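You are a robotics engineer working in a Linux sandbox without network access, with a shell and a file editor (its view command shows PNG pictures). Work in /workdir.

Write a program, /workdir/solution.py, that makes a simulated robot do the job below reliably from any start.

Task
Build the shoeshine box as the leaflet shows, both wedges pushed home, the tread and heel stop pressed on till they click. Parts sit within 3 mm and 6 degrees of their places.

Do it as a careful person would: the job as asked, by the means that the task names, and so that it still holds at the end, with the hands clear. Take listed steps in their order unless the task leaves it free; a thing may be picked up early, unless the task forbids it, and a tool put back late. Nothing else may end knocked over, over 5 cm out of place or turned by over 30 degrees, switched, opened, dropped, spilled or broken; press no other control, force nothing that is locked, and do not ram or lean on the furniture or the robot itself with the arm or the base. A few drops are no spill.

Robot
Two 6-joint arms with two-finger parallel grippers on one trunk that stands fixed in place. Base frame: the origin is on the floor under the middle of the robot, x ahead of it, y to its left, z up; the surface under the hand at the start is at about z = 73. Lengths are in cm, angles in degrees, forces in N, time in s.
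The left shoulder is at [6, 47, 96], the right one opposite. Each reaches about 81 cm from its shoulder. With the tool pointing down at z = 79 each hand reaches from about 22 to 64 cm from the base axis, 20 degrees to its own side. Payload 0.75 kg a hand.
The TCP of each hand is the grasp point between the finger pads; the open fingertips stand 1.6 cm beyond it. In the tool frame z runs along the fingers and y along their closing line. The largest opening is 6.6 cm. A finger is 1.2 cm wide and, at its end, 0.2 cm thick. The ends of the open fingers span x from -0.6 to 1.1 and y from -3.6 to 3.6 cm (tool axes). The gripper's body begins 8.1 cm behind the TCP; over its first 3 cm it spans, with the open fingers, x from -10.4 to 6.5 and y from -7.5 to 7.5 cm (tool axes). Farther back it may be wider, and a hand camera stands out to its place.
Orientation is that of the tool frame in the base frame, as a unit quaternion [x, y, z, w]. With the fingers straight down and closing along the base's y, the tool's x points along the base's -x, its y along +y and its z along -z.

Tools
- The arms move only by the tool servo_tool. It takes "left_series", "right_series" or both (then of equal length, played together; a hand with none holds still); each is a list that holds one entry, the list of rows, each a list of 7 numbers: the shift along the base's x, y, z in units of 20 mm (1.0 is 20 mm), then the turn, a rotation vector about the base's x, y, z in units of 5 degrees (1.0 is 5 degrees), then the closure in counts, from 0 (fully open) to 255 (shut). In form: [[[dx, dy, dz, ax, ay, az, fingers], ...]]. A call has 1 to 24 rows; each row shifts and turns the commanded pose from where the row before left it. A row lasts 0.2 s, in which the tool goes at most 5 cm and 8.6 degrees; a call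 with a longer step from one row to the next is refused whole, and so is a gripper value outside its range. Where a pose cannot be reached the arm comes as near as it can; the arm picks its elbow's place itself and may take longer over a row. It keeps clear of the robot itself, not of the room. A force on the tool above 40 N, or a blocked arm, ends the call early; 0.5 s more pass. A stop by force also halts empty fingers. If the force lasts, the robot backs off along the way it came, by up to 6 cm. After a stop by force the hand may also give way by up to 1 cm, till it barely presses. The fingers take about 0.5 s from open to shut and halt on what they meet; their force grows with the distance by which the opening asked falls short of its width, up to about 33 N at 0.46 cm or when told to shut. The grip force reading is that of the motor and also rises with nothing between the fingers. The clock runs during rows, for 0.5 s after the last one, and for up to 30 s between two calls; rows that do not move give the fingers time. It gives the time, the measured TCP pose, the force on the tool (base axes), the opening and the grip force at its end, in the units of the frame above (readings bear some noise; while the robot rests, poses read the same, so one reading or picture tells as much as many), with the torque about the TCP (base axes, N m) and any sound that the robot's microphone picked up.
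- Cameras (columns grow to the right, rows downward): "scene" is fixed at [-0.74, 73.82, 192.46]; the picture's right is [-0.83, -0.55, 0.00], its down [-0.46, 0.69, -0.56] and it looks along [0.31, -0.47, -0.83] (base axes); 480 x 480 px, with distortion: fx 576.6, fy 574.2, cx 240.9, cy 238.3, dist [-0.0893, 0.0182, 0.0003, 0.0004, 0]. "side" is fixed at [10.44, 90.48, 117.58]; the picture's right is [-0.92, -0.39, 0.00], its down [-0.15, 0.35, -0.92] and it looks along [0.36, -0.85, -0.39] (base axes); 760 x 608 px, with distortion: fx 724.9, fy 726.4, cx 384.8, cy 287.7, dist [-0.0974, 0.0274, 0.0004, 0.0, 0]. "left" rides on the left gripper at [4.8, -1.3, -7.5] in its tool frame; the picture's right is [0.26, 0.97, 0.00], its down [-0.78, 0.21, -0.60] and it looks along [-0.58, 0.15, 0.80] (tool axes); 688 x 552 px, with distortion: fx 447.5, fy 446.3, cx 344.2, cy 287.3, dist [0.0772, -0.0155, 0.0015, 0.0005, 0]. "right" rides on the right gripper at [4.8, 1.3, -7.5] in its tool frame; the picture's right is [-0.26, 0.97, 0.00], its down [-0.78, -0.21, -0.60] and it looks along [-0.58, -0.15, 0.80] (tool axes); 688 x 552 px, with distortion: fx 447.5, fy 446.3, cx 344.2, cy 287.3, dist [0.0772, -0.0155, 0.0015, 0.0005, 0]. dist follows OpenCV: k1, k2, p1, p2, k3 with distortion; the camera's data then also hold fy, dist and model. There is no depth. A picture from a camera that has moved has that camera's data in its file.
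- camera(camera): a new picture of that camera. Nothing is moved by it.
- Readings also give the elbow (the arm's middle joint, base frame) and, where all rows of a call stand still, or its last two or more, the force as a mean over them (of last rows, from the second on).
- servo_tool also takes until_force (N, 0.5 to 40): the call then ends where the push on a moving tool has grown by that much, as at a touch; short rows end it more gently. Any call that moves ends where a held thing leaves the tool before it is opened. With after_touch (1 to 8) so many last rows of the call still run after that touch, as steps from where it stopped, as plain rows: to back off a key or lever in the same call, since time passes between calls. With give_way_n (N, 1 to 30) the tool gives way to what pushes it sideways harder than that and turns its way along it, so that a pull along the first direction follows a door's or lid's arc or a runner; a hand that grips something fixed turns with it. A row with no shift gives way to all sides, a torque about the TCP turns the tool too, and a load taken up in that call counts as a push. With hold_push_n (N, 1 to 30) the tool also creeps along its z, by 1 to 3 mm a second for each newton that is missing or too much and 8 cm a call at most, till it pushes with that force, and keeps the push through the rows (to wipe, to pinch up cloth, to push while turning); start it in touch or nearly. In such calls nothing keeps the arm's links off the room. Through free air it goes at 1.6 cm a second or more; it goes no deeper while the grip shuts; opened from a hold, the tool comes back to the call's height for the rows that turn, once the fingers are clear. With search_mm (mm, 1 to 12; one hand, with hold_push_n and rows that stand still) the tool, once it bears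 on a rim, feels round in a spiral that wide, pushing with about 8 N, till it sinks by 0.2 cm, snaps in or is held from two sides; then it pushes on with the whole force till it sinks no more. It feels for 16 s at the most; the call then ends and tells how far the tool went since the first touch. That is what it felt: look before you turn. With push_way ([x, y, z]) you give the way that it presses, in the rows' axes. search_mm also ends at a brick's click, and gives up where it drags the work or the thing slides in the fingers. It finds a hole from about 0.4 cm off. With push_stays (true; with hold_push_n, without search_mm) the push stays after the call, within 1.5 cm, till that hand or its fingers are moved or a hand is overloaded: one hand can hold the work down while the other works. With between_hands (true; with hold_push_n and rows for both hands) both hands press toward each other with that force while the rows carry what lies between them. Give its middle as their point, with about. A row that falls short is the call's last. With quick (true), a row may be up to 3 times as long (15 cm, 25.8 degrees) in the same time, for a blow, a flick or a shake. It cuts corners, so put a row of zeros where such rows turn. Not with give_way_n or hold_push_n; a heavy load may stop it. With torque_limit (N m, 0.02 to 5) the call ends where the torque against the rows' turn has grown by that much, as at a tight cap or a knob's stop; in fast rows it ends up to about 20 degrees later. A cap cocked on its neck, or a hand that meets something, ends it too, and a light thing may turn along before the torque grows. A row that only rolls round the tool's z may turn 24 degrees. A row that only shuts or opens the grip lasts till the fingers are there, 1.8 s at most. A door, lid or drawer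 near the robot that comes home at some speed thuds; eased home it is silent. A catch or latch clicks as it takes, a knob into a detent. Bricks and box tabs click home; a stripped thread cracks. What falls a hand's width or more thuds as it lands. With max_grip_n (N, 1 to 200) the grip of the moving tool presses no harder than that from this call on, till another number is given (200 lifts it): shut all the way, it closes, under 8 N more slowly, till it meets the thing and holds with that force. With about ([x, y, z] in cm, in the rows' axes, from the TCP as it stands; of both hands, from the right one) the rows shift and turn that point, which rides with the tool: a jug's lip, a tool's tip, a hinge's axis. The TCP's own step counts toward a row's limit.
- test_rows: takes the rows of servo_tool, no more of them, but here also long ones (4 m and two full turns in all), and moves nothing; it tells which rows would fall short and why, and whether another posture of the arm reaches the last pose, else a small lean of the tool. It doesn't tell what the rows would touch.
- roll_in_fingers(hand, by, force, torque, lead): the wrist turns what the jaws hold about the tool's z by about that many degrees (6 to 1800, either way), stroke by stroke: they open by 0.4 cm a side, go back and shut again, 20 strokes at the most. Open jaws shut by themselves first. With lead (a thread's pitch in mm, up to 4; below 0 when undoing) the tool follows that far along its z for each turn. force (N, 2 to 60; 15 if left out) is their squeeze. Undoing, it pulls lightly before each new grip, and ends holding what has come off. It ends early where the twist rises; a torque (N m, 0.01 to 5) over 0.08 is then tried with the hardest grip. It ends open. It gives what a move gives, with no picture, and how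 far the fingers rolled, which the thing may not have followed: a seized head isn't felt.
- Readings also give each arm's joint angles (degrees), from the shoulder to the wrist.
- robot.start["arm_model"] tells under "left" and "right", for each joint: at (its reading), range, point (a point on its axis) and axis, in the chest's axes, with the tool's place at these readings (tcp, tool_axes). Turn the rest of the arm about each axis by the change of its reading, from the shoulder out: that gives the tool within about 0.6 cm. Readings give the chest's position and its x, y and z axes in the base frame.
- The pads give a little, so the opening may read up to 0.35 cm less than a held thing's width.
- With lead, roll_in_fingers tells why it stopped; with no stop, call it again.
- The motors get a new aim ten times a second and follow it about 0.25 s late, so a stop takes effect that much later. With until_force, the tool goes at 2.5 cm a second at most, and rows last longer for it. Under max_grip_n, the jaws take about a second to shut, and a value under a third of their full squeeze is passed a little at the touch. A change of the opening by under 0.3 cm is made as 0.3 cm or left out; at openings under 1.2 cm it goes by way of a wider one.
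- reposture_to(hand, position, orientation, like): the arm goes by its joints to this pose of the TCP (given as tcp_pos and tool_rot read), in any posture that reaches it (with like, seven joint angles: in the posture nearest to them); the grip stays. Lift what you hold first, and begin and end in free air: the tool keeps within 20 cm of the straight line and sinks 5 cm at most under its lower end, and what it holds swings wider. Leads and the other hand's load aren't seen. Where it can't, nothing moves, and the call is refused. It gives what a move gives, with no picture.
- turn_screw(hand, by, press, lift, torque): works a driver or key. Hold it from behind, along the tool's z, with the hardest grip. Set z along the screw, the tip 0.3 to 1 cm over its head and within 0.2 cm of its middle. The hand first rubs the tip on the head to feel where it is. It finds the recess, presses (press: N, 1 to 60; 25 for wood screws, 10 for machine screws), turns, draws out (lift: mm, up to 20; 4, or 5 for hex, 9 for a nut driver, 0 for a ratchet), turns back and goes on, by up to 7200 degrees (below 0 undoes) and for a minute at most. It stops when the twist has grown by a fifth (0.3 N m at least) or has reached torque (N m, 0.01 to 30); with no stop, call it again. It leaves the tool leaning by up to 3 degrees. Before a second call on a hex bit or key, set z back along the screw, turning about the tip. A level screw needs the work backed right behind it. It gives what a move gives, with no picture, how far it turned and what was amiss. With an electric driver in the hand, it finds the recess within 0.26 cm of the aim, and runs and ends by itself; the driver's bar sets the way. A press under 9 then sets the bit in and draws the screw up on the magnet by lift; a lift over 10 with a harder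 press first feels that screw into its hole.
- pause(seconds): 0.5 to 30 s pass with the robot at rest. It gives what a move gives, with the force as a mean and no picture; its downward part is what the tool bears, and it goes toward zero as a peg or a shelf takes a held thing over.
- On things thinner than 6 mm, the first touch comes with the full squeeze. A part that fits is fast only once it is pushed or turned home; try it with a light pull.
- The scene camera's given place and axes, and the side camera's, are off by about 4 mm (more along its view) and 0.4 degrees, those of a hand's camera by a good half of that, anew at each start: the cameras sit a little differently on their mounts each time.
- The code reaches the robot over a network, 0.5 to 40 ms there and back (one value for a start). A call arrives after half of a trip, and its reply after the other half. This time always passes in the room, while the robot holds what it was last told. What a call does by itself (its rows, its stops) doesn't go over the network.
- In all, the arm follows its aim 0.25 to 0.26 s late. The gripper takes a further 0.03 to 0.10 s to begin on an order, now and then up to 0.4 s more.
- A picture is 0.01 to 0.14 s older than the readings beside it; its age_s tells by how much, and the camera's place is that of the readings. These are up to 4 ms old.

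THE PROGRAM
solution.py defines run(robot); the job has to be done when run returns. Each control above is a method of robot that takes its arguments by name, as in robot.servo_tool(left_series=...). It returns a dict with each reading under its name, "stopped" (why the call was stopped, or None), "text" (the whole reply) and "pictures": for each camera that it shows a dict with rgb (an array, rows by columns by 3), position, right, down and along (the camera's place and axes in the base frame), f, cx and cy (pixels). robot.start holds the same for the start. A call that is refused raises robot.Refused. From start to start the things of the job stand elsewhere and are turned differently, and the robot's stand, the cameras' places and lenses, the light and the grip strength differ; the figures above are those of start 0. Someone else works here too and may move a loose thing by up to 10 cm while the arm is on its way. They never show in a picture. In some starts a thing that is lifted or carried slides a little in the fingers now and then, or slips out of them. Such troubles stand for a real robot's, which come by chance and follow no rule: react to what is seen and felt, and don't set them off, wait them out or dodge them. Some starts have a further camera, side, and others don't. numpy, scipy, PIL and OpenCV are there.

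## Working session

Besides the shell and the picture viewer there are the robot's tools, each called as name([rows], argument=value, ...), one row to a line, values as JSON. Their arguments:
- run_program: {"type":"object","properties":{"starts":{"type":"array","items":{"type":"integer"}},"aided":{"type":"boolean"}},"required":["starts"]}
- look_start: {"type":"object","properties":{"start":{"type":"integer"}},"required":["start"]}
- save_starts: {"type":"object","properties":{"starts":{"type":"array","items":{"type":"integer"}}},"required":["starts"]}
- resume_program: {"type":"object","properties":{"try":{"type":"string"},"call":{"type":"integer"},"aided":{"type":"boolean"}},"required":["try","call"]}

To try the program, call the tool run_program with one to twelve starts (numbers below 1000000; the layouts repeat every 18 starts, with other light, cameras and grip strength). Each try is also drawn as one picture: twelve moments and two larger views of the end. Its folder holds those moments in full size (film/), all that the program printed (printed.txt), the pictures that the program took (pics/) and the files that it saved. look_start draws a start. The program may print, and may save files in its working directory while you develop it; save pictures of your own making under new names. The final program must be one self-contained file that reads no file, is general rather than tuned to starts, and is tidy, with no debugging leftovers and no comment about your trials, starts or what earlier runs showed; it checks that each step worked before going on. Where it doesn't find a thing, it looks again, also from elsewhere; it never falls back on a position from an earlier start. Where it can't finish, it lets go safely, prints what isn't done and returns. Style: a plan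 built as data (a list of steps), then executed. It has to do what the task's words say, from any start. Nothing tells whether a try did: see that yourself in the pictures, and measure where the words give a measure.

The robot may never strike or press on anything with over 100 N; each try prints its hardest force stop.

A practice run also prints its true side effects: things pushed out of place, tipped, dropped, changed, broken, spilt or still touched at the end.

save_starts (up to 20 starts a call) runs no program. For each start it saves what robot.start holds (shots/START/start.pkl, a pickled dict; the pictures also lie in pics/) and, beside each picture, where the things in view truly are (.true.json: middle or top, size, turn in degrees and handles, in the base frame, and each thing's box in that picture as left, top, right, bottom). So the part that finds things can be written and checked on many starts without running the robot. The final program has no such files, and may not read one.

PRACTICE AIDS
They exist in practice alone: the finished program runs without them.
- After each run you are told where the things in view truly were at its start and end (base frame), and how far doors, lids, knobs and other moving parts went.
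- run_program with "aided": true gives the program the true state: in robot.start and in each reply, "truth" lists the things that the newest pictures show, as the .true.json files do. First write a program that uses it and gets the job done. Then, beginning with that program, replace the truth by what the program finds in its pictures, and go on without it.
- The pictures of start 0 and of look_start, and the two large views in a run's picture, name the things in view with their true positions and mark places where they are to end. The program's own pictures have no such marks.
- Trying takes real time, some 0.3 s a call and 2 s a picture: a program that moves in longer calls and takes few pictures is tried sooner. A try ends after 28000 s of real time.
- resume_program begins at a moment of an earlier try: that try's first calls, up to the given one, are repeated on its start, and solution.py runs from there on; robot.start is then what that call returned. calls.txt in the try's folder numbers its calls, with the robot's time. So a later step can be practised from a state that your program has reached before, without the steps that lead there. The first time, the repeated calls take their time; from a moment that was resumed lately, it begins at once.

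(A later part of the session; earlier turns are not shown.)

```bash
cd /workdir && cat src/25_finding*.py
```

```text
# ---------------------------------------------------------------- finding things anywhere on the table

CELL, MAP_CORNER, MAP_SIZE = 0.3, np.array([14.0, -70.0, TABLE - 0.15]), (230, 430, 90)
HUES = {"red": (-12, 17, 0.25, 9), "brown": (15, 43, 0.09, 0.55), "tan": (42, 67, 0.22, 0.85), "brass": (66, 95, 0.3, 9)}
SHADES = {"black": (-2.2, -0.55), "bare": (-0.55, 9)}


def cells_of(points):
    return np.round((points[..., :2] - MAP_CORNER[:2]) / CELL).astype(np.int32)


def band(value, low, high, soft):
    return np.clip(np.minimum(value - low, high - value) / soft + 0.5, 0, 1)


def whites(views):
    """The colour that the grey table has in each camera."""
    grid = np.array(list(itertools.product(range(26, 58, 2), range(-38, 50, 2), [TABLE])))
    seen = {side: np.vstack([sample(view.rgb, view.project(grid)[0])[view.shows(grid)] + 1.0
                             for view in views if view.side == side]) for side in SIDES}
    return {side: np.median(rgb / rgb[:, 1:2], 0) for side, rgb in seen.items()}


def coloured(view, colour, white):
    """How surely each pixel has a colour; for grey, the logarithm of its brightness."""
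    rgb = np.log(cv2.GaussianBlur(view.rgb.astype(np.float32), (0, 0), 1) / white.astype(np.float32) + 5)
    warm, yellow = rgb[..., 0] - rgb[..., 1], rgb[..., 1] - rgb[..., 2]
    hue, saturation, light = np.degrees(np.arctan2(yellow, warm)), np.hypot(warm, yellow), rgb[..., 1]
    if colour == "grey":
        return light
    if colour in SHADES:
        return band(saturation, -1, 0.15, 0.05) * band(light - np.percentile(light[::4, ::4], 70), *SHADES[colour], 0.15)
    low, high, pale, deep = HUES[colour]
    sure = band(hue, low, high, 6) * band(saturation, pale, deep, pale / 2.5)
    return cv2.morphologyEx(sure, cv2.MORPH_CLOSE, np.ones((17, 17))) if colour == "brass" else sure


class Atlas:
    """What many views say of one colour, laid over each other at each height above the table."""

    def __init__(self, views, colour, white, known=()):
        self.views, self.layers, self.levels = views, [], {}
        for view in views:
            rows, columns = view.rgb.shape[:2]
            downward = -view.pose[2, :3] @ np.linalg.inv(view.matrix)
            steep = downward[0] * np.arange(columns) + downward[1] * np.arange(rows)[:, None] + downward[2]
            weight = view.open_pixels * np.clip(steep - 0.2, 0, 0.5).astype(np.float32)
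            for thing in known:
                if thing.kind.colour == colour and view.project(thing.skin)[1].any():
                    shade = cv2.convexHull(view.project(thing.skin)[0].astype(np.int32))
                    cv2.fillConvexPoly(weight, shade, 0)
                    cv2.polylines(weight, [shade], True, 0, 9)
            layer = np.dstack([coloured(view, colour, white[view.side]), weight]).astype(np.float32)
            self.layers.append(cv2.undistort(layer, view.matrix, view.dist))

    def from_above(self, height):
        """Each view's value and weight as they fall on a level plane."""
        plane = np.array([(CELL, 0, MAP_CORNER[0]), (0, CELL, MAP_CORNER[1]), (0, 0, height), (0, 0, 1)])
        for view, layer in zip(self.views, self.layers):
            warped = cv2.warpPerspective(layer, view.matrix @ inverse(view.pose)[:3] @ plane, MAP_SIZE[:2],
                                         flags=cv2.INTER_LINEAR | cv2.WARP_INVERSE_MAP)
            yield warped[..., 0], warped[..., 1]

    def level(self, k):
        if k not in self.levels:
            total, weights = np.zeros((2, MAP_SIZE[1], MAP_SIZE[0]), np.float32)
            for value, weight in self.from_above(MAP_CORNER[2] + k * CELL):
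                total, weights = total + value * weight, weights + weight
            self.levels[k] = total / (weights + 0.25)
        return self.levels[k]

    def at(self, points):
        cells = np.round((points - MAP_CORNER) / CELL).astype(int).clip(0, np.subtract(MAP_SIZE, 1))
        used = np.bincount(cells[..., 2].ravel()) > 0
        stack = np.stack([self.level(k) for k in np.flatnonzero(used)])
        return stack[(np.cumsum(used) - 1)[cells[..., 2]], cells[..., 1], cells[..., 0]]


def distinct(poses, scores, half, count):
    """The best of the poses in which a box with these half sizes lies in clearly different ways."""
    axes = poses[:, :3, :3]
    marks = np.c_[poses[:, :3, 3], ((axes * half) @ np.swapaxes(axes, 1, 2)).reshape(-1, 9)]
    scores, kept = scores.copy(), []
    while len(kept) < count and np.isfinite(scores.max()):
        kept.append(scores.argmax())
        scores[np.abs(marks - marks[kept[-1]]).max(1) < 1.5] = -np.inf
    return kept


def hunt_by_colour(atlas, things, free, heights):
    """Motions that bring the things, as one body, onto their colour, each with its score.

    The body turns about the vertical; a free one may also rise and tilt.
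    """
    random = np.random.default_rng(0)
    skin = np.vstack([thing.skin for thing in things])
    low, high = skin.min(0), skin.max(0)
    points = random.uniform(low - (1.3, 1.3, 0), high + (1.3, 1.3, 0), (6000, 3))
    depth = np.min([thing.distance(points) for thing in things], 0)
    middle = (low + high) / 2 * (1, 1, 0) + np.median(points[depth < 0, 2]) * Z
    inside, around = (points[m][:50] - middle for m in (depth < -0.15, (depth > 0.7) & (depth < 1.3)))
    size = np.linalg.norm(inside, axis=1).max()

    def scores(poses):
        return atlas.at(carry(poses, inside)).mean(-1) - 0.8 * atlas.at(carry(poses, around)).mean(-1)

    tries = []
    for height in np.minimum(middle[2] + np.array(heights), TABLE + 25):
        level = atlas.level(round((height - MAP_CORNER[2]) / CELL))
        cells = np.argwhere(level > 0.6 * min(level.max(), 0.6))[:, ::-1]
        if len(cells):
            turns = turn(Z, random.uniform(0, 360, 8000))
            places = MAP_CORNER[:2] + CELL * random.choice(cells, 8000) - (turns @ random.choice(inside, 8000)[..., None])[:, :2, 0]
            tries.append(frame(turns, np.c_[places, np.full(8000, height)]))
    if not tries:
        return []
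    poses = np.vstack(tries)
    poses = poses[distinct(poses, scores(poses), (high - low) / 2, 16)]
    for step in np.geomspace(0.8, 0.1, 10):
        twists = random.normal(0, step, (len(poses), 60, 6)) * (1, 1, 0.5 * free, 0.7 * free / size, 0.7 * free / size, 1 / size)
        twists[:, 0] = 0
        turns = Rotation.from_rotvec(twists[..., 3:].reshape(-1, 3)).as_matrix().reshape(len(poses), -1, 3, 3)
        near = frame(turns @ poses[:, None, :3, :3], poses[:, None, :3, 3] + twists[..., :3])
        sunk = np.maximum(TABLE - carry(near, inside)[..., 2].min(-1), 0)
        poses = near[np.arange(len(poses)), (scores(near) - sunk - 0.1 * (1 - near[..., 2, 2])).argmax(1)]
    found = scores(poses)
    return [(poses[k] @ frame(place=-middle), found[k]) for k in distinct(poses, found, (high - low) / 2, 6)]


def hunt_by_outline(atlas, thing, known, height):
    """Motions that bring the top outline of a flat grey thing onto edges that all views agree on."""
    prism = thing.kind.prisms[0]
    total, weights = np.zeros(MAP_SIZE[1::-1] + (2,), np.float32), 0.25
    for value, weight in atlas.from_above(TABLE + height + prism.high):
        dx, dy = (cv2.Sobel(value, cv2.CV_32F, *order) / 8 for order in ((1, 0), (0, 1)))
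        weight = cv2.erode(weight, np.ones((3, 3)))
        total += np.dstack([dx * dx - dy * dy, 2 * dx * dy]) * (weight / (dx * dx + dy * dy + 0.03 ** 2))[..., None]
        weights = weights + weight
    total = cv2.GaussianBlur(total / weights[..., None], (0, 0), 0.8)
    for other in known:
        if other.skin[:, 2].max() > TABLE + height + 0.6:
            shade = cv2.convexHull(cells_of(other.skin))
            cv2.polylines(cv2.fillConvexPoly(total, shade, (0, 0)), [shade], True, (0, 0), 3)
    rows = prism.edges()
    rows = rows[(rows[:, 2] == prism.high) & (np.abs(rows[:, 5]) < 0.5)]
    half, poses, scores = int(thing.kind.reach / CELL) + 2, [], []
    padded = cv2.copyMakeBorder(total, half, half, half, half, cv2.BORDER_CONSTANT)
    for yaw in np.arange(0, 360, 3):
        cells = np.round(carry(at(yaw=yaw), rows[:, :3])[:, :2] / CELL).astype(int) + half
        double = 2 * (np.arctan2(rows[:, 7], rows[:, 6]) + np.radians(yaw))
        pattern = np.zeros((2 * half + 1, 2 * half + 1, 2), np.float32)
        np.add.at(pattern, (cells[:, 1], cells[:, 0]), np.c_[np.cos(double), np.sin(double)] * rows[:, 12:13])
        match = cv2.matchTemplate(padded, pattern, cv2.TM_CCORR) / rows[:, 12].sum()
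        _, best, _, cell = cv2.minMaxLoc(match)
        poses.append(at(*(MAP_CORNER[:2] + CELL * np.array(cell)), TABLE + height, yaw))
        scores.append(best)
    poses, scores = np.array(poses), np.array(scores)
    return [(poses[k] @ inverse(thing.pose), 2 * scores[k]) for k in distinct(poses, scores, thing.kind.half, 4)]


def nearest_views(views, things, others, count=8):
    """The views that show the things largest."""
    points = np.vstack([thing.skin[::len(thing.kind.skin) // 12 + 1] for thing in things])
    sizes = np.array([view.shows(points, others).mean() / np.linalg.norm(view.eye - points.mean(0)) for view in views])
    return [views[k] for k in np.argsort(-sizes)[:count] if sizes[k] > 0]


def in_plain_view(views, thing, things):
    points, others = thing.skin[::len(thing.kind.skin) // 30 + 1], [other for other in things if other is not thing]
    return sum(view.shows(points, others).mean() > 0.5 for view in views) > 1


def footing(thing, others):
    """How far a thing floats over the table and the other things; below zero, how far it sinks into them."""
    skin = thing.skin
    return min([skin[:, 2].min() - TABLE] + [other.distance(skin).min() for other in others])


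def tried(views, things, known, lift, tilt, free):
    """Fits a guess to the edges in the views, and says how believable it is then."""
    shaped = [thing for thing in things if thing.kind.colour]
    views, before = [copy.copy(view) for view in nearest_views(views, shaped, known)], shaped[0].pose
    if len(views) < 2:
        return 0.0
    swing = min(25 / shaped[0].kind.reach, 8)
    for scale in (1, 0.4):
        group = Group(shaped, lying(0.3, swing, lift, tilt * swing) * scale)
        fit(views, [group], known + things, 12, view_spread=0.7, most=70)
    for thing in things[len(shaped):]:
        thing.pose = shaped[0].pose @ inverse(before) @ thing.pose
    shown = np.mean([len(nearest_views(views, [thing], known)) > 1 for thing in shaped])
    return group.support * shown - (0.5 * max(abs(footing(things[0], known)) - 0.15, 0) if free else 0)


def guesses(views, body, motion, middle, known, free):
    """Poses worth a try for a body that was roughly found, each with how free it is to rise and to tilt."""
    level = at(*carry(motion, middle)[:2], yaw=heading(motion)) @ at(*-middle[:2])
    for flip in (frame(), at(*middle[:2], yaw=180) @ at(*-middle[:2])):
        yield level @ flip, 0.15, 0.05
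        if free:
            lowest = max(carry(motion, middle)[2] - middle[2] - 2, 0)
            lift = next((z for z in np.arange(lowest, 30, 0.1) if abs(footing(
                Thing(body[0].kind, at(z=z) @ level @ flip @ body[0].pose), known)) < 0.06), 0)
            if lift > 0.4:
                yield at(z=lift) @ level @ flip, 0.15, 0.05
            yield motion @ flip, 0.25, 1.0
    if free and body[0].kind.reach > 5:
        things = moved(body, motion)
        wide = spread(things[0].pose, (0.8, 0.8, 0.8), (14, 4, 4))
        for better in scan(nearest_views(views, things, known, 5), Group(things, wide), known + things, 2):
            yield better @ motion, 0.25, 1.0


def moved(things, motion):
    return [replace(thing, pose=motion @ thing.pose) for thing in things]


def racked(thing, known):
    return thing.pose[2, 2] > 0.98 and abs(thing.skin[:, 2].min() - TABLE - 0.8) < 0.4 and any(
        other.kind is RACK and other.distance(thing.skin).min() < 0.3 for other in known)


def near_hint(views, hint, known, free):
    """Looks for a body where it was last seen, and round about. Returns how believable the best try is, and that."""
    kind, best = hint[0].kind, moved(hint, frame())
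    belief = tried(views, best, known, 0.1, 0.3 if free else 0.05, free)
    note("   hint", kind.name, belief, best[0].middle - hint[0].middle)
    if belief < 0.62 and kind.reach > 4:
        in_slot = racked(hint[0], known)
        wide = spread(hint[0].pose, (9, 0.2, 0.1), (3, 0.5, 1)) if in_slot else lying(3.2, 14)
        for motion in scan(nearest_views(views, hint, known, 5), Group(hint, wide), known + hint):
            things = moved(hint, motion)
            belief, best = max((belief, best), (tried(views, things, known, 0.1, 0.3 if free else 0.05, free), things),
                               key=lambda pair: pair[0])
        note("   scan", kind.name, in_slot, belief, best[0].middle - hint[0].middle)
    return belief, best


def anywhere(views, atlas, bodies, known, free, heights):
    """Looks for any of the bodies all over the table. Returns how believable the best try is, and that."""
    kind, most, best, options = bodies[0][0].kind, 0.0, None, []
    middles = [np.mean([thing.middle for thing in body if thing.kind.colour == kind.colour], 0) for body in bodies]
    for rank, body in enumerate(bodies):
        alike = [thing for thing in body if thing.kind.colour == kind.colour]
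        found = (sum((hunt_by_outline(atlas, body[0], known, height) for height in heights), [])
                 if kind.colour == "grey" else hunt_by_colour(atlas, alike, free, heights))
        options += [(score, carry(motion, middles[rank]), rank, motion) for motion, score in found if score > 0.15]
    options.sort(key=lambda option: -option[0])
    for tries in range(6):
        if not options or (tries and most > 0.64):
            break
        top, place = options[0][:2]
        here = {option[2]: option[3] for option in options[::-1]
                if np.linalg.norm((option[1] - place)[:2]) < 1.5 and option[0] > 0.7 * top}
        options = [option for option in options if np.linalg.norm((option[1] - place)[:2]) >= 1.5]
        for rank in sorted(here):
            for motion, lift, tilt in guesses(views, bodies[rank], here[rank], middles[rank], known, free):
                things = moved(bodies[rank], motion)
                belief = tried(views, things, known, lift, tilt, free) - 0.03 * (rank > 0) - 0.03 * tilt
                if belief > most:
                    most, best = belief, things
                if most > 0.85:
                    return most, best
    return most, best


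def lying_ways(kind, rolls=None):
    return [[Thing(kind, kind.resting(turn(X, roll)))] for roll in rolls or kind.rolls]


def find(views, white, bodies, known, free=False, hint=None, wrong=()):
    """Finds one of the bodies (lists of things, the likeliest first) and returns it where it is, or None.

    A hint is the body where it was last seen. A free body may lie on others, or lean on them.
    Things that were wrongly taken for it are passed over.
    """
    kind = bodies[0][0].kind
    doubtful, sure = (0.45, 0.8) if kind.reach < 4 else (0.52, 0.62)
    tries = [near_hint(views, hint, known, free)] if hint else []
    if hint and tries[0][0] > sure:
        return tries[0][1]
    atlas = Atlas(views, kind.colour, white, [*known, *wrong] if kind.colour != "grey" else ())
    tries = [(belief + 0.07, things) for belief, things in tries]
    tries.append(anywhere(views, atlas, bodies, known, free, [0, 1.4] if free else [0]))
    if free and max(belief for belief, _ in tries) < doubtful + 0.1:
        tops = np.unique([round(thing.skin[:, 2].max() - TABLE) for thing in known if thing.kind.reach > 5])
        leaning = lying_ways(kind, (30, 60, 120, 150)) if kind.reach > 5 and kind.colour != "grey" else []
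        for ways, heights in ((leaning, [0]), (bodies, tops[(tops > 2) & (tops < 23)])):
            if len(ways) and len(heights) and max(belief for belief, _ in tries) < sure:
                belief, things = anywhere(views, atlas, ways, known, free, heights)
                tries.append((belief - 0.04, things))
    belief, best = max(tries, key=lambda pair: pair[0])
    note("   found", kind.name, np.array([t[0] for t in tries]), best and best[0].middle, best and best[0].pose[2, :3])
    return best if belief > doubtful else None


def table_plan(things, usable=None):
    """A function that tells how far points lie, seen from above, from the things and from what is not usable."""
    free = np.ones(MAP_SIZE[1::-1], np.uint8) if usable is None else usable.copy()
    for thing in things:
        cv2.fillConvexPoly(free, cv2.convexHull(cells_of(thing.skin)), 0)
    gaps = (cv2.distanceTransform(free, cv2.DIST_L2, 5) - cv2.distanceTransform(1 - free, cv2.DIST_L2, 5)) * CELL

    def gap(points):
        cells = cells_of(points).clip(0, np.subtract(MAP_SIZE[:2], 1))
        return gaps[cells[..., 1], cells[..., 0]]

    return gap


class Surroundings:
    """Which part of the table top is there for the work, and the room taken by whatever else stands about."""

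    CORNER, SIZE = np.array([0, -90, TABLE]), (110, 180, 50)

    def __init__(self, views, pairs, things, white):
        kit = np.vstack([thing.skin for thing in things])
        bare, nearest = Atlas(views, "bare", white).level(0), cells_of(kit)[:, 0].min()
        right, left = cells_of(np.array([(0, -25), (0, 30)]))[:, 1]
        edge = np.flatnonzero(np.r_[0, np.percentile(bare[right:left, :nearest], 65, axis=0)] < 0.5)[-1]
        end = np.flatnonzero(np.r_[0, np.percentile(bare[:right, edge + 8:edge + 80], 65, axis=1)] < 0.5)[-1]
        self.edge = MAP_CORNER[0] + edge * CELL
        rim = cv2.convexHull(cells_of(np.vstack([kit, kit * Y + self.edge * X])))
        self.top = cv2.fillConvexPoly(np.zeros(MAP_SIZE[1::-1], np.uint8), rim, 1)
        inside = table_plan([], self.top)
        self.top = cv2.dilate(self.top, np.ones((9, 9)))
        self.top[:end + 1] = self.top[:, :edge] = 0

        points, miss, sine = meetings(np.array([view.pose for view in views]), pairs)
        points = points[(np.abs(miss) < 0.003) & (sine > 0.12) & (points[:, 2] > TABLE + 1) & (points[:, 0] > 22)]
        points = points[cKDTree(points).query_ball_point(points, 0.5, return_length=True) > 2]
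        points = points[(np.min([thing.distance(points) for thing in things], 0) > 1.5) & (inside(points) < 5)]
        grid = np.stack(np.meshgrid(*map(np.arange, self.SIZE[:2]), indexing="ij"), -1)
        height = np.minimum(0.9 * (-inside(grid + self.CORNER[:2]) - 7), 12)
        height[:19] = -1
        cells = np.round(points - self.CORNER).astype(int)
        cells = cells[((cells >= 0) & (cells < self.SIZE)).all(1)]
        np.maximum.at(height, (cells[:, 0], cells[:, 1]), cells[:, 2])
        self.field = (distance_transform_edt(np.arange(self.SIZE[2]) > height[..., None]) - 1.5).astype(np.float32)

    def distance(self, points):
        cells = np.round(points - self.CORNER).astype(int).clip(0, np.subtract(self.SIZE, 1))
        return self.field[cells[..., 0], cells[..., 1], cells[..., 2]]
```

```bash
cd /workdir && cat src/15_body.py src/30_motion.py src/40_planning.py
```

```text
# ---------------------------------------------------------------- the robot's own shape

TIP = 1.7
FINGER_LEVELS = np.array([(TIP, -0.35, 0.8, 0.0, 0.2), (-3.9, -2.35, 2.8, 0.5, 2.7),
                          (-4.6, -2.5, 2.95, 0.6, 2.9), (-7.0, -1.7, 2.1, 1.0, 2.9)])


def finger_points(heights, grown=0.0):
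    """Corners of one finger's cross sections, with y counted outward from its pad."""
    rows = [[np.interp(-z, -FINGER_LEVELS[:, 0], column) for column in FINGER_LEVELS.T] for z in heights]
    return np.array([(x, y, z + grown) for z, x0, x1, y0, y1 in rows
                     for x in (x0 - grown, (x0 + x1) / 2, x1 + grown) for y in (y0 - grown / 2, y1 + grown)])


FINGER_SKIN = finger_points([TIP, 1.1, 0.5, -0.2, -1.0, -1.9, -2.9, -3.9, -4.6, -5.8])
FINGER_SHADE = np.unique(ConvexHull(finger_points(FINGER_LEVELS[:, 0], 0.2)).equations.round(4), axis=0)
HAND_BALLS = np.array(
    [(x, y, -8.65, 1.2) for x in (-2.0, -0.5, 1.0) for y in np.linspace(-6.4, 6.4, 9)]
    + [(3.6, 1.3, -8.5, 1.1), (5.5, 1.3, -8.0, 1.5), (-0.6, 0, -11.6, 3.0), (-0.3, 0, -15.5, 3.4), (0, 0, -20, 3.8),
       (-4.5, 0, -12.2, 2.0), (-7.6, 0, -12.2, 2.9), (-9.6, 0, -11.2, 2.9)])


def hand_balls(side, opening):
    """Balls (x, y, z, radius) in the tool frame that stand for the fingers and the hand."""
    finger = np.c_[FINGER_SKIN, np.zeros(len(FINGER_SKIN))] + np.multiply.outer(opening, [(0, 0.5, 0, 0)])
    hand = np.broadcast_to(HAND_BALLS * (1, SIDES[side], 1, 1) + (0, 0, 0, 0.3), np.shape(opening) + HAND_BALLS.shape)
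    return np.concatenate([finger, finger * (1, -1, 1, 1), hand], -2)


def link_balls(linkage, q):
    """Balls (x, y, z, radius) in the base frame that stand for the upper arm and the forearm."""
    pivots = linkage.chain(q)[1]
    steps = np.linspace(0.15, 1, 6)[:, None]
    spans = [pivots[..., k, None, :] * (1 - steps) + pivots[..., k + 1, None, :] * steps for k in (1, 2)]
    centres = np.concatenate(spans, -2)
    return np.concatenate([centres, np.full(centres.shape[:-1] + (1,), 4.0)], -1)


class Posture:
    """An arm as it truly stands."""

    def __init__(self, linkage, q, opening):
        self.linkage, self.q, self.opening, self.tool = linkage, q, opening, linkage.forward(q)

    def balls(self):
        hand = HAND_BALLS * (1, self.linkage.sign, 1, 1)
        return np.vstack([np.c_[carry(self.tool, hand[:, :3]), hand[:, 3]], link_balls(self.linkage, self.q)])

    def hides(self, eye, points, own):
        hidden = np.zeros(len(points), bool)
        back = inverse(self.tool)
        for s in (1, -1):
            start, ends = (carry(back, p) * (1, s, 1) - Y * self.opening / 2 for p in (eye, points))
            here, there = (p @ FINGER_SHADE[:, :3].T + FINGER_SHADE[:, 3] for p in (start, ends))
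            outer = here > 0
            with np.errstate(divide="ignore", invalid="ignore"):
                enter = np.where(there[:, outer] < 0, here[outer] / (here - there)[:, outer], 2).max(1)
                leave = np.where(there[:, ~outer] > 0, here[~outer] / (here - there)[:, ~outer], 1).min(1)
            hidden |= enter < leave
        if not own:
            balls, rays = self.balls(), points - eye
            length = np.linalg.norm(rays, axis=1, keepdims=True)
            along = rays / length @ (balls[:, :3] - eye).T
            off = ((balls[:, :3] - eye) ** 2).sum(1) - along ** 2
            hidden |= ((off < (balls[:, 3] + 0.4) ** 2) & (along > 0) & (along < length)).any(1)
        return hidden


# ---------------------------------------------------------------- driving the soft arms

SAG = np.array([(0.05, -0.36, 0.04, 0, -0.05, 0), (0, 1.74, 0.85, 2.3, 1.8, 0)])
FRICTION = np.array([(0.08, 0.07, 0.31, 0.08, 0.12, 0.08), (0, 0.84, 0.14, 0, 0, 0)])
STIFFNESS = np.array([1.25, 6.8, 8.0, 1.05, 2.0, 0.5])
WIDEST = 6.6
ROW_UNITS = np.array([2, 2, 2, 5, 5, 5])


class Arm:
    """What is known of one arm: its readings, the pose it was last told, and what it holds."""

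    def __init__(self, side, calibration):
        self.side, self.calibration, self.nominal = side, calibration, Linkage(side)
        self.q = self.opening = self.aim = self.held = self.grasp = self.grip = self.squeezed = None
        self.closure, self.trim, self.adrift = 0, np.zeros(6), True

    @property
    def linkage(self):
        return self.calibration[self.side]

    @property
    def tool(self):
        return self.linkage.forward(self.q)

    @property
    def slipped(self):
        return self.opening < max(self.squeezed - 0.7, self.squeezed / 2)

    @property
    def hold(self):
        """The grasp with which the part is truly held."""
        return replace(self.grip, pose=inverse(self.grasp))

    def solve(self, tool):
        return self.linkage.solve(tool)

    def read(self, reply):
        rotation = Rotation.from_quat(reply[self.side + "_tool_rot"]).as_matrix()
        self.q = self.nominal.solve(frame(rotation, reply[self.side + "_tcp_pos"]))
        joints = np.delete(reply[self.side + "_joint angles"], 2)
        if not np.abs(self.q - joints).max() < 0.3:
            self.q = joints
        self.opening = reply[self.side + "_opening"]
        if self.held:
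            self.held.pose = self.tool @ self.grasp

    def aim_for(self, q, way=0.0):
        """The pose to ask for, so that joints that are going this way (-1 to 1 each) come to read q."""
        load = -self.nominal.twists(q, carry(self.nominal.forward(q), -12 * Z))[2]
        lag = SAG[0] + SAG[1] * load - way * (FRICTION[0] + FRICTION[1] * np.abs(load)) + self.trim
        return self.nominal.forward(q - lag)

    def aim_to_push(self, tool, force):
        """The pose to ask for, so that the fingertips push with a force while the tool stands in a pose."""
        q = self.solve(tool)
        torques = np.degrees(self.linkage.twists(q, carry(tool, TIP * Z))[:3]).T @ force / 100
        return self.aim_for(q + torques / STIFFNESS, np.clip((self.solve(shifted(tool, unit(force))) - q) / 0.4, -1, 1))

    def aims_along(self, path, dwell):
        """Aims for a path of joint angles that make up for sag and friction, and then rest on its end."""
        way, aims = np.zeros(6), []
        for step, q in zip(np.diff(np.vstack([self.q, path]), axis=0), path):
            way = np.clip(way + step / 0.2, -1, 1)
            aims.append(self.aim_for(q, way))
        return aims + aims[-1:] * dwell + [self.aim_for(path[-1])]

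    def rows_to(self, aims):
        rows = []
        for aim in aims:
            for pose in between(self.aim, aim, 4.8, 8.3):
                rows.append([*(twist_to(self.aim, pose) / ROW_UNITS).tolist(), self.closure])
                self.aim = pose
        return rows


class Rig:
    """The robot's controls, with the readings kept up to date."""

    def __init__(self, robot):
        self.robot = robot
        self.calibration = {side: Linkage(side) for side in SIDES}
        self.arms = {side: Arm(side, self.calibration) for side in SIDES}
        self.reply, self.snaps = robot.start, 0
        for arm in self.arms.values():
            arm.read(robot.start)
            arm.aim = arm.aim_for(arm.q)

    def other(self, arm):
        return next(a for a in self.arms.values() if a is not arm)

    def call(self, control, **arguments):
        try:
            self.reply = getattr(self.robot, control)(**arguments)
        except self.robot.Refused as refusal:
            raise Trouble(f"{control} was refused: {refusal}") from refusal
        for arm in self.arms.values():
            arm.read(self.reply)
        self.snaps += str(self.reply.get("heard")).count("snap")
        note("  heard", self.reply["heard"]) if self.reply.get("heard") else None
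        return self.reply

    def picture(self, arm):
        picture = self.robot.camera(camera=arm.side)["pictures"][arm.side]
        return View(arm.side, picture, {a.side: (a.q, a.opening) for a in self.arms.values()}, self.calibration)

    def play(self, aims, **options):
        """Sends each arm through its aims. Returns why it was cut short, if it was."""
        series = {arm: arm.rows_to(poses) for arm, poses in aims.items()}
        count = max(map(len, series.values()))
        for arm, rows in series.items():
            rows += [[0] * 6 + [arm.closure]] * (count - len(rows))
        for first in range(0, count, 24):
            reply = self.call("servo_tool", **{f"{arm.side}_series": [rows[first:first + 24]]
                                               for arm, rows in series.items()}, **options)
            short = reply["stopped"] or next((key for key in reply if "out of reach" in key), None)
            if short:
                for arm in series:
                    arm.aim, arm.adrift = arm.nominal.forward(arm.q), True
                return short
        return None

    def anchor(self, arm):
        """Makes the pose that the arm was last told known exactly."""
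        aim = arm.aim_for(arm.q)
        self.call("reposture_to", hand=arm.side, position=aim[:3, 3].tolist(),
                  orientation=Rotation.from_matrix(aim[:3, :3]).as_quat().tolist())
        arm.aim, arm.adrift = aim, False

    def follow(self, arm, path, dwell=0):
        """Goes along a path of joint angles on which nothing should stop the arm."""
        short = self.play({arm: arm.aims_along(path, dwell)})
        if short:
            raise Trouble(f"the {arm.side} arm stopped: {short}")

    def line(self, arm, goal, step=1.0, start=None):
        """Joint angles along the straight way of the tool to a goal."""
        path = arm.solve(between(arm.tool if start is None else start, goal, step, 3 * step))
        if np.isnan(path).any():
            raise Trouble(f"the {arm.side} arm is too short")
        return path

    def slide(self, arm, goal, step=1.0):
        self.follow(arm, self.line(arm, goal, step), dwell=2)

    def settle(self, arm, goal, point=None, within=(0.1, 0.1, 0.15), step=1.0, tries=5):
        """Slides to a goal in free air, and corrects till a point that rides with the tool is where it should be."""
        local = np.zeros(3) if point is None else carry(inverse(arm.tool), point)
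        for _ in range(tries):
            self.slide(arm, goal, step)
            arm.trim += 0.45 * np.clip(arm.q - arm.solve(goal), -1, 1)
            if (np.abs(carry(arm.tool, local) - carry(goal, local)) < within).all():
                return

    def grip(self, arm, opening):
        closure = int(np.clip(round(255 * (1 - opening / WIDEST)), 0, 255))
        if closure != arm.closure:
            arm.closure = closure
            self.play({arm: [arm.aim] * 2})


# ---------------------------------------------------------------- ways to hold the parts

PAD = np.array([0.22, 0.0, 0.8])
TIP_CORNERS = np.array([(-0.35, 0, TIP), (0.8, 0, TIP)])
LEANS = np.arange(-60, 61, 7.5)


@dataclass
class Grasp:
    pose: np.ndarray
    width: float
    opening: float
    cost: float


def pointing(way, closing, pad, lowest=None):
    """The tool pose with its pads' middle at a point, or raised from there till its fingertips end at a height."""
    way = unit(way - (way @ closing) * closing)
    pose = frame(np.c_[np.cross(closing, way), closing, way], pad)
    pose[:3, 3] -= pose[:3, :3] @ PAD
    if lowest is not None:
        pose[2, 3] += lowest - carry(pose, TIP_CORNERS)[:, 2].min()
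    return pose


def grasps(closing, width, pads, lowest=None, leans=LEANS, gap=0.8, cost=0.0):
    """Grasps across one width at each pad point (x, y, z, cost), with every lean and both ways round."""
    return [Grasp(pointing(turn(closing, lean) @ -Z, sign * closing, pad[:3], lowest), width,
                  min(width + 2 * gap, WIDEST), cost + pad[3])
            for pad in pads for lean in leans for sign in (1, -1)]


def spaced(offsets, height, cost_per_cm):
    return [(x, 0, height, abs(x) * cost_per_cm) for x in offsets]


def nipping(closing, width, middle, depth, cost=0.0):
    """Grasps from all round that end with the fingertips a little beyond a point."""
    choices = grasps(closing, width, [(*middle, 0)], leans=np.arange(-180, 180, 7.5), cost=cost)
    return [Grasp(g.pose @ at(z=PAD[2] - TIP + depth), g.width, g.opening, g.cost) for g in choices]


def laid_over(height, choices):
    """Grasps that are given for a part as it lies on its side, with its origin so high over the table."""
    return [replace(grasp, pose=frame(turn(X, -90)) @ at(z=-height) @ grasp.pose) for grasp in choices]


def by_strips(width, middle, along, gap):
    """Grasps for a board that lies flat, across the strip between a notch and its end."""
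    return grasps(X, width, [(x, -along, 0, 0) for x in (-middle, middle)], 0.1, LEANS[1:-1], gap, 6)


GRASPS = {
    END: grasps(X, 3.0, [(0, 0, 15.6, 0)]) + grasps(Y, 1.2, [(0, 0, 14.4, 0), (0, 0, 11.5, 0.5)])
    + laid_over(0.6, by_strips(1.3, 7.35, 5.4, 0.2) + grasps(X, 3.0, [(0, -15.2, 0, 0)], 0.1, cost=12)),
    SIDE: grasps(Y, 0.9, spaced((0, -1.5, 1.5, -6.5, 6.5), 5.4, 0.4))
    + grasps(Y, 0.9, spaced((0, -6.5, 6.5), 6.15, 0.4), gap=0.45, cost=2) + laid_over(0.45, by_strips(1.84, 13.08, 1.8, 0.35)),
    DIVIDER: grasps(Y, 0.9, spaced((0, -2, 2, -3.5, 3.5), 5.4, 0.3)) + laid_over(0.45, by_strips(1.3, 7.35, 1.8, 0.2)),
    BRIDGE: grasps(Y, 5.5, spaced((0, -1.5, 1.5, -3, 3), 0, 1), lowest=0.3),
    WEDGE: grasps(Y, 1.0, [(-2.3, 0, 0, 0), (-0.8, 0, 0, 0)], lowest=0.2)
    + grasps(X, 5.6, [(0, 0, 0, 0)], lowest=0.15, leans=LEANS[4:-4], cost=4)
    + nipping(X, 5.6, (0, 0, 0.4), 0.0, 12),
    PILLAR: nipping(Y, 3.0, (0, 0, 2.2), 0.9) + nipping(Y, 3.0, (0, 0, 2.9), 0.7, 1),
    FOOTREST: grasps(Y, 4.0, [(-1.0, 0, 0, 0)], lowest=0.18),
    TREAD: grasps(Y, 4.4, [(0, 0, 0, 0)], lowest=0.1) + grasps(Y, 4.4, [(0, 0, 0, 0)], lowest=0.3, gap=0.4, cost=3)
    + grasps(X, 6.2, [(0, 0, 0, 0)], lowest=0.1, cost=5) + nipping(X, 6.2, (0, 0, 0.35), 0.5, 12),
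    HEEL: nipping(X, 4.0, (0, 0, 0.8), 0.3) + nipping(X, 4.0, (0, 0, 0.85), 0.0, 2) + nipping(Y, 1.4, (0, 0, 0.7), 0.45, 1)
    + laid_over(0.7, grasps(Y, 1.4, [(0, -0.7, 0, 0)], 0.3, LEANS[6:-6], cost=5)),
}
STRIP_GRASPS = [grasp for tilt in (0, -12, 12) for grasp in grasps(
    turn(Y, tilt) @ X, 1.84, [(x, y, 0, abs(y) / 4) for x in (-13.08, 13.08) for y in (0, -2, 2)],
    0.55, LEANS[2:-2:2], 0.35, abs(tilt) / 4)]


# ---------------------------------------------------------------- room to move

PARK = np.array([-5, -25, 110, 0, 90, 0.0])
EASY_LOW, EASY_HIGH = np.array([-100, -50, 58, -90, 35, -150]), np.array([100, 45, 130, 90, 105, 150])
HARD_LOW, HARD_HIGH = np.array([-120, -75, 30, -150, 14, -168]), np.array([120, 64, 152, 150, 119, 168])
FAR, SHUNNED = 4.0, 25
LOW_SPOTS = np.array([(-0.35, 0, TIP, 0.04), (0.8, 0, TIP, 0.04), (5.5, 0, -8.0, 1.85), (-9.6, 0, -11.2, 3.25)])
POKES = np.array([turn(Z, a) @ turn(Y, 180 - lean) @ turn(Z, roll)
                  for lean in (0, 15, 30, 45) for a in range(0, 360, 20 if lean else 360) for roll in range(0, 360, 20)])


def strain(q):
    """How near joint angles come to the arm's limits: 0 when easy, endless when beyond them."""
    over = np.maximum((EASY_LOW - q) / (EASY_LOW - HARD_LOW), (q - EASY_HIGH) / (HARD_HIGH - EASY_HIGH)).clip(0)
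    return np.where((over <= 1).all(-1), 4 * (over ** 2).sum(-1), np.inf)


def placed(poses, balls):
    centres = carry(poses, balls[..., :3])
    return np.concatenate([centres, np.broadcast_to(balls[..., 3:], centres.shape[:-1] + (1,))], -1)


def specks(points):
    return np.c_[points, np.zeros(len(points))]


def ball_gap(balls, others):
    gaps = np.linalg.norm(balls[..., None, :3] - others[:, :3], axis=-1) - balls[..., None, 3] - others[:, 3]
    return gaps.min((-1, -2))


class Scene:
    """The things that have been found, whatever else stands about, and the tool poses that have led to trouble."""

    def __init__(self):
        self.things, self.surroundings, self.shunned = [], None, []

    def of(self, *kinds):
        return [thing for thing in self.things if thing.kind in kinds]

    def but(self, *things):
        return [thing for thing in self.things if thing not in things]

    def gaps(self, balls, things):
        """For each set of balls, the least gap to the things, the surroundings, the robot's stand and the table."""
        centres, radii = balls[..., :3].reshape(-1, 3), balls[..., 3].ravel()
        gap = np.minimum(centres[:, 2] - radii - TABLE, FAR)
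        low, high = centres.min(0) - radii.max() - FAR, centres.max(0) + radii.max() + FAR
        for thing in [STAND, *things]:
            if (thing.middle + thing.kind.reach > low).all() and (thing.middle - thing.kind.reach < high).all():
                local = carry(inverse(thing.pose), centres)
                near = (np.abs(local - thing.kind.middle) - thing.kind.half).max(1) - radii < gap
                gap[near] = np.minimum(gap[near], thing.kind.distance(local[near]) - radii[near])
        if self.surroundings is not None:
            gap = np.minimum(gap, self.surroundings.distance(centres) - radii)
        return gap.reshape(balls.shape[:-1]).min(-1)

    def room(self, arm, path, opening, things, load=None):
        """The gap round an arm, and round a load given as balls in the tool frame, at each of a path's postures."""
        tools = arm.linkage.forward(path)
        hand = placed(tools, hand_balls(arm.side, opening))
        parts = [hand, link_balls(arm.linkage, path)] + ([] if load is None else [placed(tools, load)])
        base = np.array([np.r_[arm.linkage.shoulder - drop * Z, 7] for drop in (0, 7)])
        return np.minimum(self.gaps(np.concatenate(parts, -2), things), ball_gap(hand[..., -len(HAND_BALLS):, :], base))


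def bulk(arm, q):
    """Balls that take in a whole arm, with its fingers and what they hold, for keeping the arms apart."""
    extra = [(0, 0, -4.5, 5.5), (0, 0, -0.5, 4)]
    if arm.held:
        skin = carry(arm.grasp, arm.held.kind.skin)
        extra += [(*point, 2) for point in skin[np.unique(np.round(skin / 3), axis=0, return_index=True)[1]]]
    hand = np.vstack([HAND_BALLS * (1, SIDES[arm.side], 1, 1), extra])
    return np.concatenate([placed(arm.linkage.forward(q), hand), link_balls(arm.linkage, q)], -2)


def stepped(arm, stops, pace=1.0):
    """A path that runs through joint angles in short steps."""
    pieces = []
    for start, end in zip(stops, stops[1:]):
        far = apart(*arm.linkage.forward(np.array([start, end])))[0]
        pieces.append(np.linspace(start, end, int(max(np.abs(end - start).max() / 4.5, far / 2.2) / pace) + 2)[1:])
    return np.vstack(pieces)


def way_out(arm, q, gaps, random):
    """Postures that lead from a cramped one up into the open, each step where there is most room."""
    stops = [q]
    while len(stops) < 16 and gaps(stops[-1][None])[0] < 2.5:
        tool = arm.linkage.forward(stops[-1])
        twists = random.normal((0, 0, 0.6, 0, 0, 0), (0.6, 0.6, 0.4, 1.5, 1.5, 1.5), (40, 6))
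        near = arm.solve(motions(twists, tool[:3, 3]) @ tool)
        kept = np.isfinite(strain(near))
        if not kept.any():
            break
        stops.append(near[kept][np.argmax(gaps(near[kept]) + 0.4 * twists[kept, 2] - strain(near[kept]) / 8)])
    return stops


def route(scene, arm, goal, other):
    """A path of joint angles to the goal that keeps clear of all things and of the other arm, or None."""
    things, random = scene.but(arm.held, other.held), np.random.default_rng(0)
    load = specks(carry(arm.grasp, arm.held.kind.skin)) if arm.held else None
    opening, obstacle = max(arm.opening, WIDEST * (1 - arm.closure / 255)), bulk(other, other.q)

    def gaps(path):
        return np.minimum(scene.room(arm, path, opening, things, load), ball_gap(bulk(arm, path), obstacle) - 1.5)

    def over(ends):
        """The simplest way from one posture to another that gains room on leaving them."""
        tools, end_gaps = arm.linkage.forward(ends), gaps(ends)

        def free(path):
            if not np.isfinite(strain(path[1:-1])).all() and np.isfinite(strain(ends)).all():
                return False
            far = np.linalg.norm(arm.linkage.forward(path)[:, None, :3, 3] - tools[:, :3, 3], axis=-1)
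            needed = np.minimum((end_gaps - 0.3 + 0.15 * far).min(1), 1.8)
            return all((gaps(path[k::4]) >= needed[k::4]).all() for k in range(min(4, len(path))))

        def raised(k, lift, pull):
            inward = unit((arm.linkage.shoulder - tools[k, :3, 3]) * (1, 1, 0))
            return arm.solve(shifted(tools[k], lift * Z + pull * inward))

        ways = [[]] + [[raised(0, a, a / 3), raised(1, b, b / 3)] for a, b in
                       ((3, 3), (7, 1), (1, 7), (7, 7), (13, 2), (2, 13), (13, 7), (7, 13), (13, 13), (20, 7), (7, 20))]
        for _ in range(80):
            middle = ends.mean(0) + random.normal((0, -14, 0, 0, 0, 0), (14, 12, 14, 12, 12, 12))
            first, last = (raised(k, random.uniform(0, 12), random.uniform(0, 8)) for k in (0, 1))
            ways.append([first, middle, last])
        paths = (stepped(arm, [ends[0], *way, ends[1]]) for way in ways if np.isfinite(way).all())
        return next((path for path in paths if free(path)), None)

    path = over(np.array([arm.q, goal]))
    if path is not None:
        return path
    first, last = (way_out(arm, q, gaps, random) for q in (arm.q, goal))
    if all(gaps(np.array(stops)).min() >= min(gaps(stops[0][None])[0] - 0.05, 0.4) for stops in (first, last)):
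        path = over(np.array([first[-1], last[-1]]))
    if path is not None:
        return np.vstack([stepped(arm, first[:1] + first, 0.5), path, stepped(arm, last[-1:] + last[::-1], 0.5)])
    return None


def backed(tool, far=4.5):
    """Where the tool stands before it takes hold, and after it has let go."""
    return frame(place=far * unit(Z - tool[..., :3, 2])) @ tool


def hold_costs(scene, arm, choices, poses, shifts, things=None):
    """The cost of each grasp on a thing at each pose, if the hand must also pass the shifts and back away.

    Without things, only the arm's reach counts.
    """
    tools = poses[:, None] @ np.array([grasp.pose for grasp in choices])
    stops = np.stack([tools, backed(tools, 2), backed(tools), *(shifted(tools, shift) for shift in shifts)])
    q = arm.solve(stops)
    lean, roll = np.degrees(np.arccos(np.clip(-tools[..., 2, 2], -1, 1))), np.abs(tools[..., 2, 1])
    cost = strain(q).max(0) + (lean / 40) ** 2 + np.where(roll < 0.65, 6 * roll, np.inf)
    cost[(lean > 75) | ((tools[..., 2, :3] @ LOW_SPOTS[:, :3].T - LOW_SPOTS[:, 3]).min(-1) + tools[..., 2, 3] < TABLE)] = np.inf
    for tool in scene.shunned:
        cost += SHUNNED * (np.abs((stops - tool) * (8, 8, 8, 1)).max((-1, -2)) < 1.5).any(0)
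    if things is not None and np.isfinite(cost).any():
        open_to = np.broadcast_to([grasp.opening for grasp in choices], cost.shape)
        kept = np.isfinite(cost)
        gap = np.min([scene.room(arm, stop[kept], open_to[kept], things) for stop in q], 0)
        cost[kept] += np.where(gap > 0.04, 12 * np.maximum(0.35 - gap, 0), np.inf)
    return cost


def best_poke(scene, arm, part, point, way, shift, obstacle=None):
    """The cost and the pose with which shut fingertips best come along a way to touch a part at a point, and shift it."""
    corners = carry(frame(POKES), [(x, y, 0) for x in (-0.57, 0.57) for y in (-0.2, 0.2)])
    ahead = corners @ way
    share = np.exp((ahead - ahead.max(1, keepdims=True)) / 0.08)
    touch = (corners * share[..., None]).sum(1) / share.sum(1)[:, None] * (1, 1, 0)
    touch += (ahead.max(1) - touch @ way)[:, None] * way
    poses = frame(POKES, point - POKES @ (PAD[0], 0, TIP) - touch)
    starts, ends = shifted(poses, -1.2 * way), shifted(poses, shift)
    q = arm.solve(np.stack([backed(starts), starts, ends, backed(ends)]))
    costs = (strain(q).max(0) + 6 * (1 - POKES[..., 2] @ unit(0.7 * way - Z)) + np.abs(q[1] - arm.q).max(1) / 150
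             + 4 * np.abs(POKES[..., 2, 0] * way[2]))
    order = np.argsort(costs)[:np.isfinite(costs).sum()]
    for some in np.array_split(order, len(order) // 50 + 1) if len(order) else ():
        gap = np.minimum(scene.room(arm, q[:2, some], 0.0, scene.things), scene.room(arm, q[2:, some], 0.0, scene.but(part))).min(0)
        if obstacle is not None:
            gap = np.minimum(gap, ball_gap(bulk(arm, q[:, some]), obstacle).min(0) - 1)
        if gap.max() > 0.15:
            total = costs[some] + np.where(gap > 0.15, 12 * np.maximum(0.35 - gap, 0), np.inf)
            return total.min(), poses[some[total.argmin()]]
    return np.inf, None


def vantages(scene, arm, other, point, distances):
    """Postures, clear of all things, from which the arm's camera sees a point between and beyond its fingers."""
    grid = np.array(list(itertools.product(range(0, 360, 20), (12, 27, 43, 60, 78), distances, range(0, 360, 30))), float)
    sight = turn(Z, grid[:, 0]) @ turn(Y, 90 + grid[:, 1]) @ turn(Z, grid[:, 3])
    eye = frame(sight, point - grid[:, 2:3] * sight[..., 2])
    q = arm.solve(eye @ inverse(frame(turn(Y, -24), (4.8, 1.3 * arm.linkage.sign, -7.5))))
    cost = strain(q) + np.abs(q - arm.q).max(1) / 150
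    q, cost = q.reshape(-1, 12, 6), np.nan_to_num(cost, nan=np.inf, posinf=np.inf).reshape(-1, 12)
    order = np.argsort(cost, 1)[:, :2]
    q, cost = np.take_along_axis(q, order[..., None], 1), np.take_along_axis(cost, order, 1)
    kept = cost < 4
    if kept.any():
        kept[kept] = (scene.room(arm, q[kept], WIDEST, scene.things) > 2) & (
            ball_gap(bulk(arm, q[kept]), bulk(other, other.q)) > 3.5)
    kept[:, 1] &= ~kept[:, 0]
    return q[kept], cost[kept]


def telling(view, thing, things, pivot):
    """How much a view tells of a thing's pose about a pivot, as an information matrix."""
    points, ways, weight = outline(view, thing, things, 40)
    sight = points - view.eye
    pull = unit(np.cross(ways, sight)) * view.matrix[0, 0] / np.linalg.norm(sight, axis=1, keepdims=True)
    twists = np.c_[pull, np.cross(points - pivot, pull) / 6]
    weight = weight / (1 + (np.linalg.norm(points - pivot, axis=1) / 8) ** 2)
    return (twists.T * weight) @ twists / 4
```

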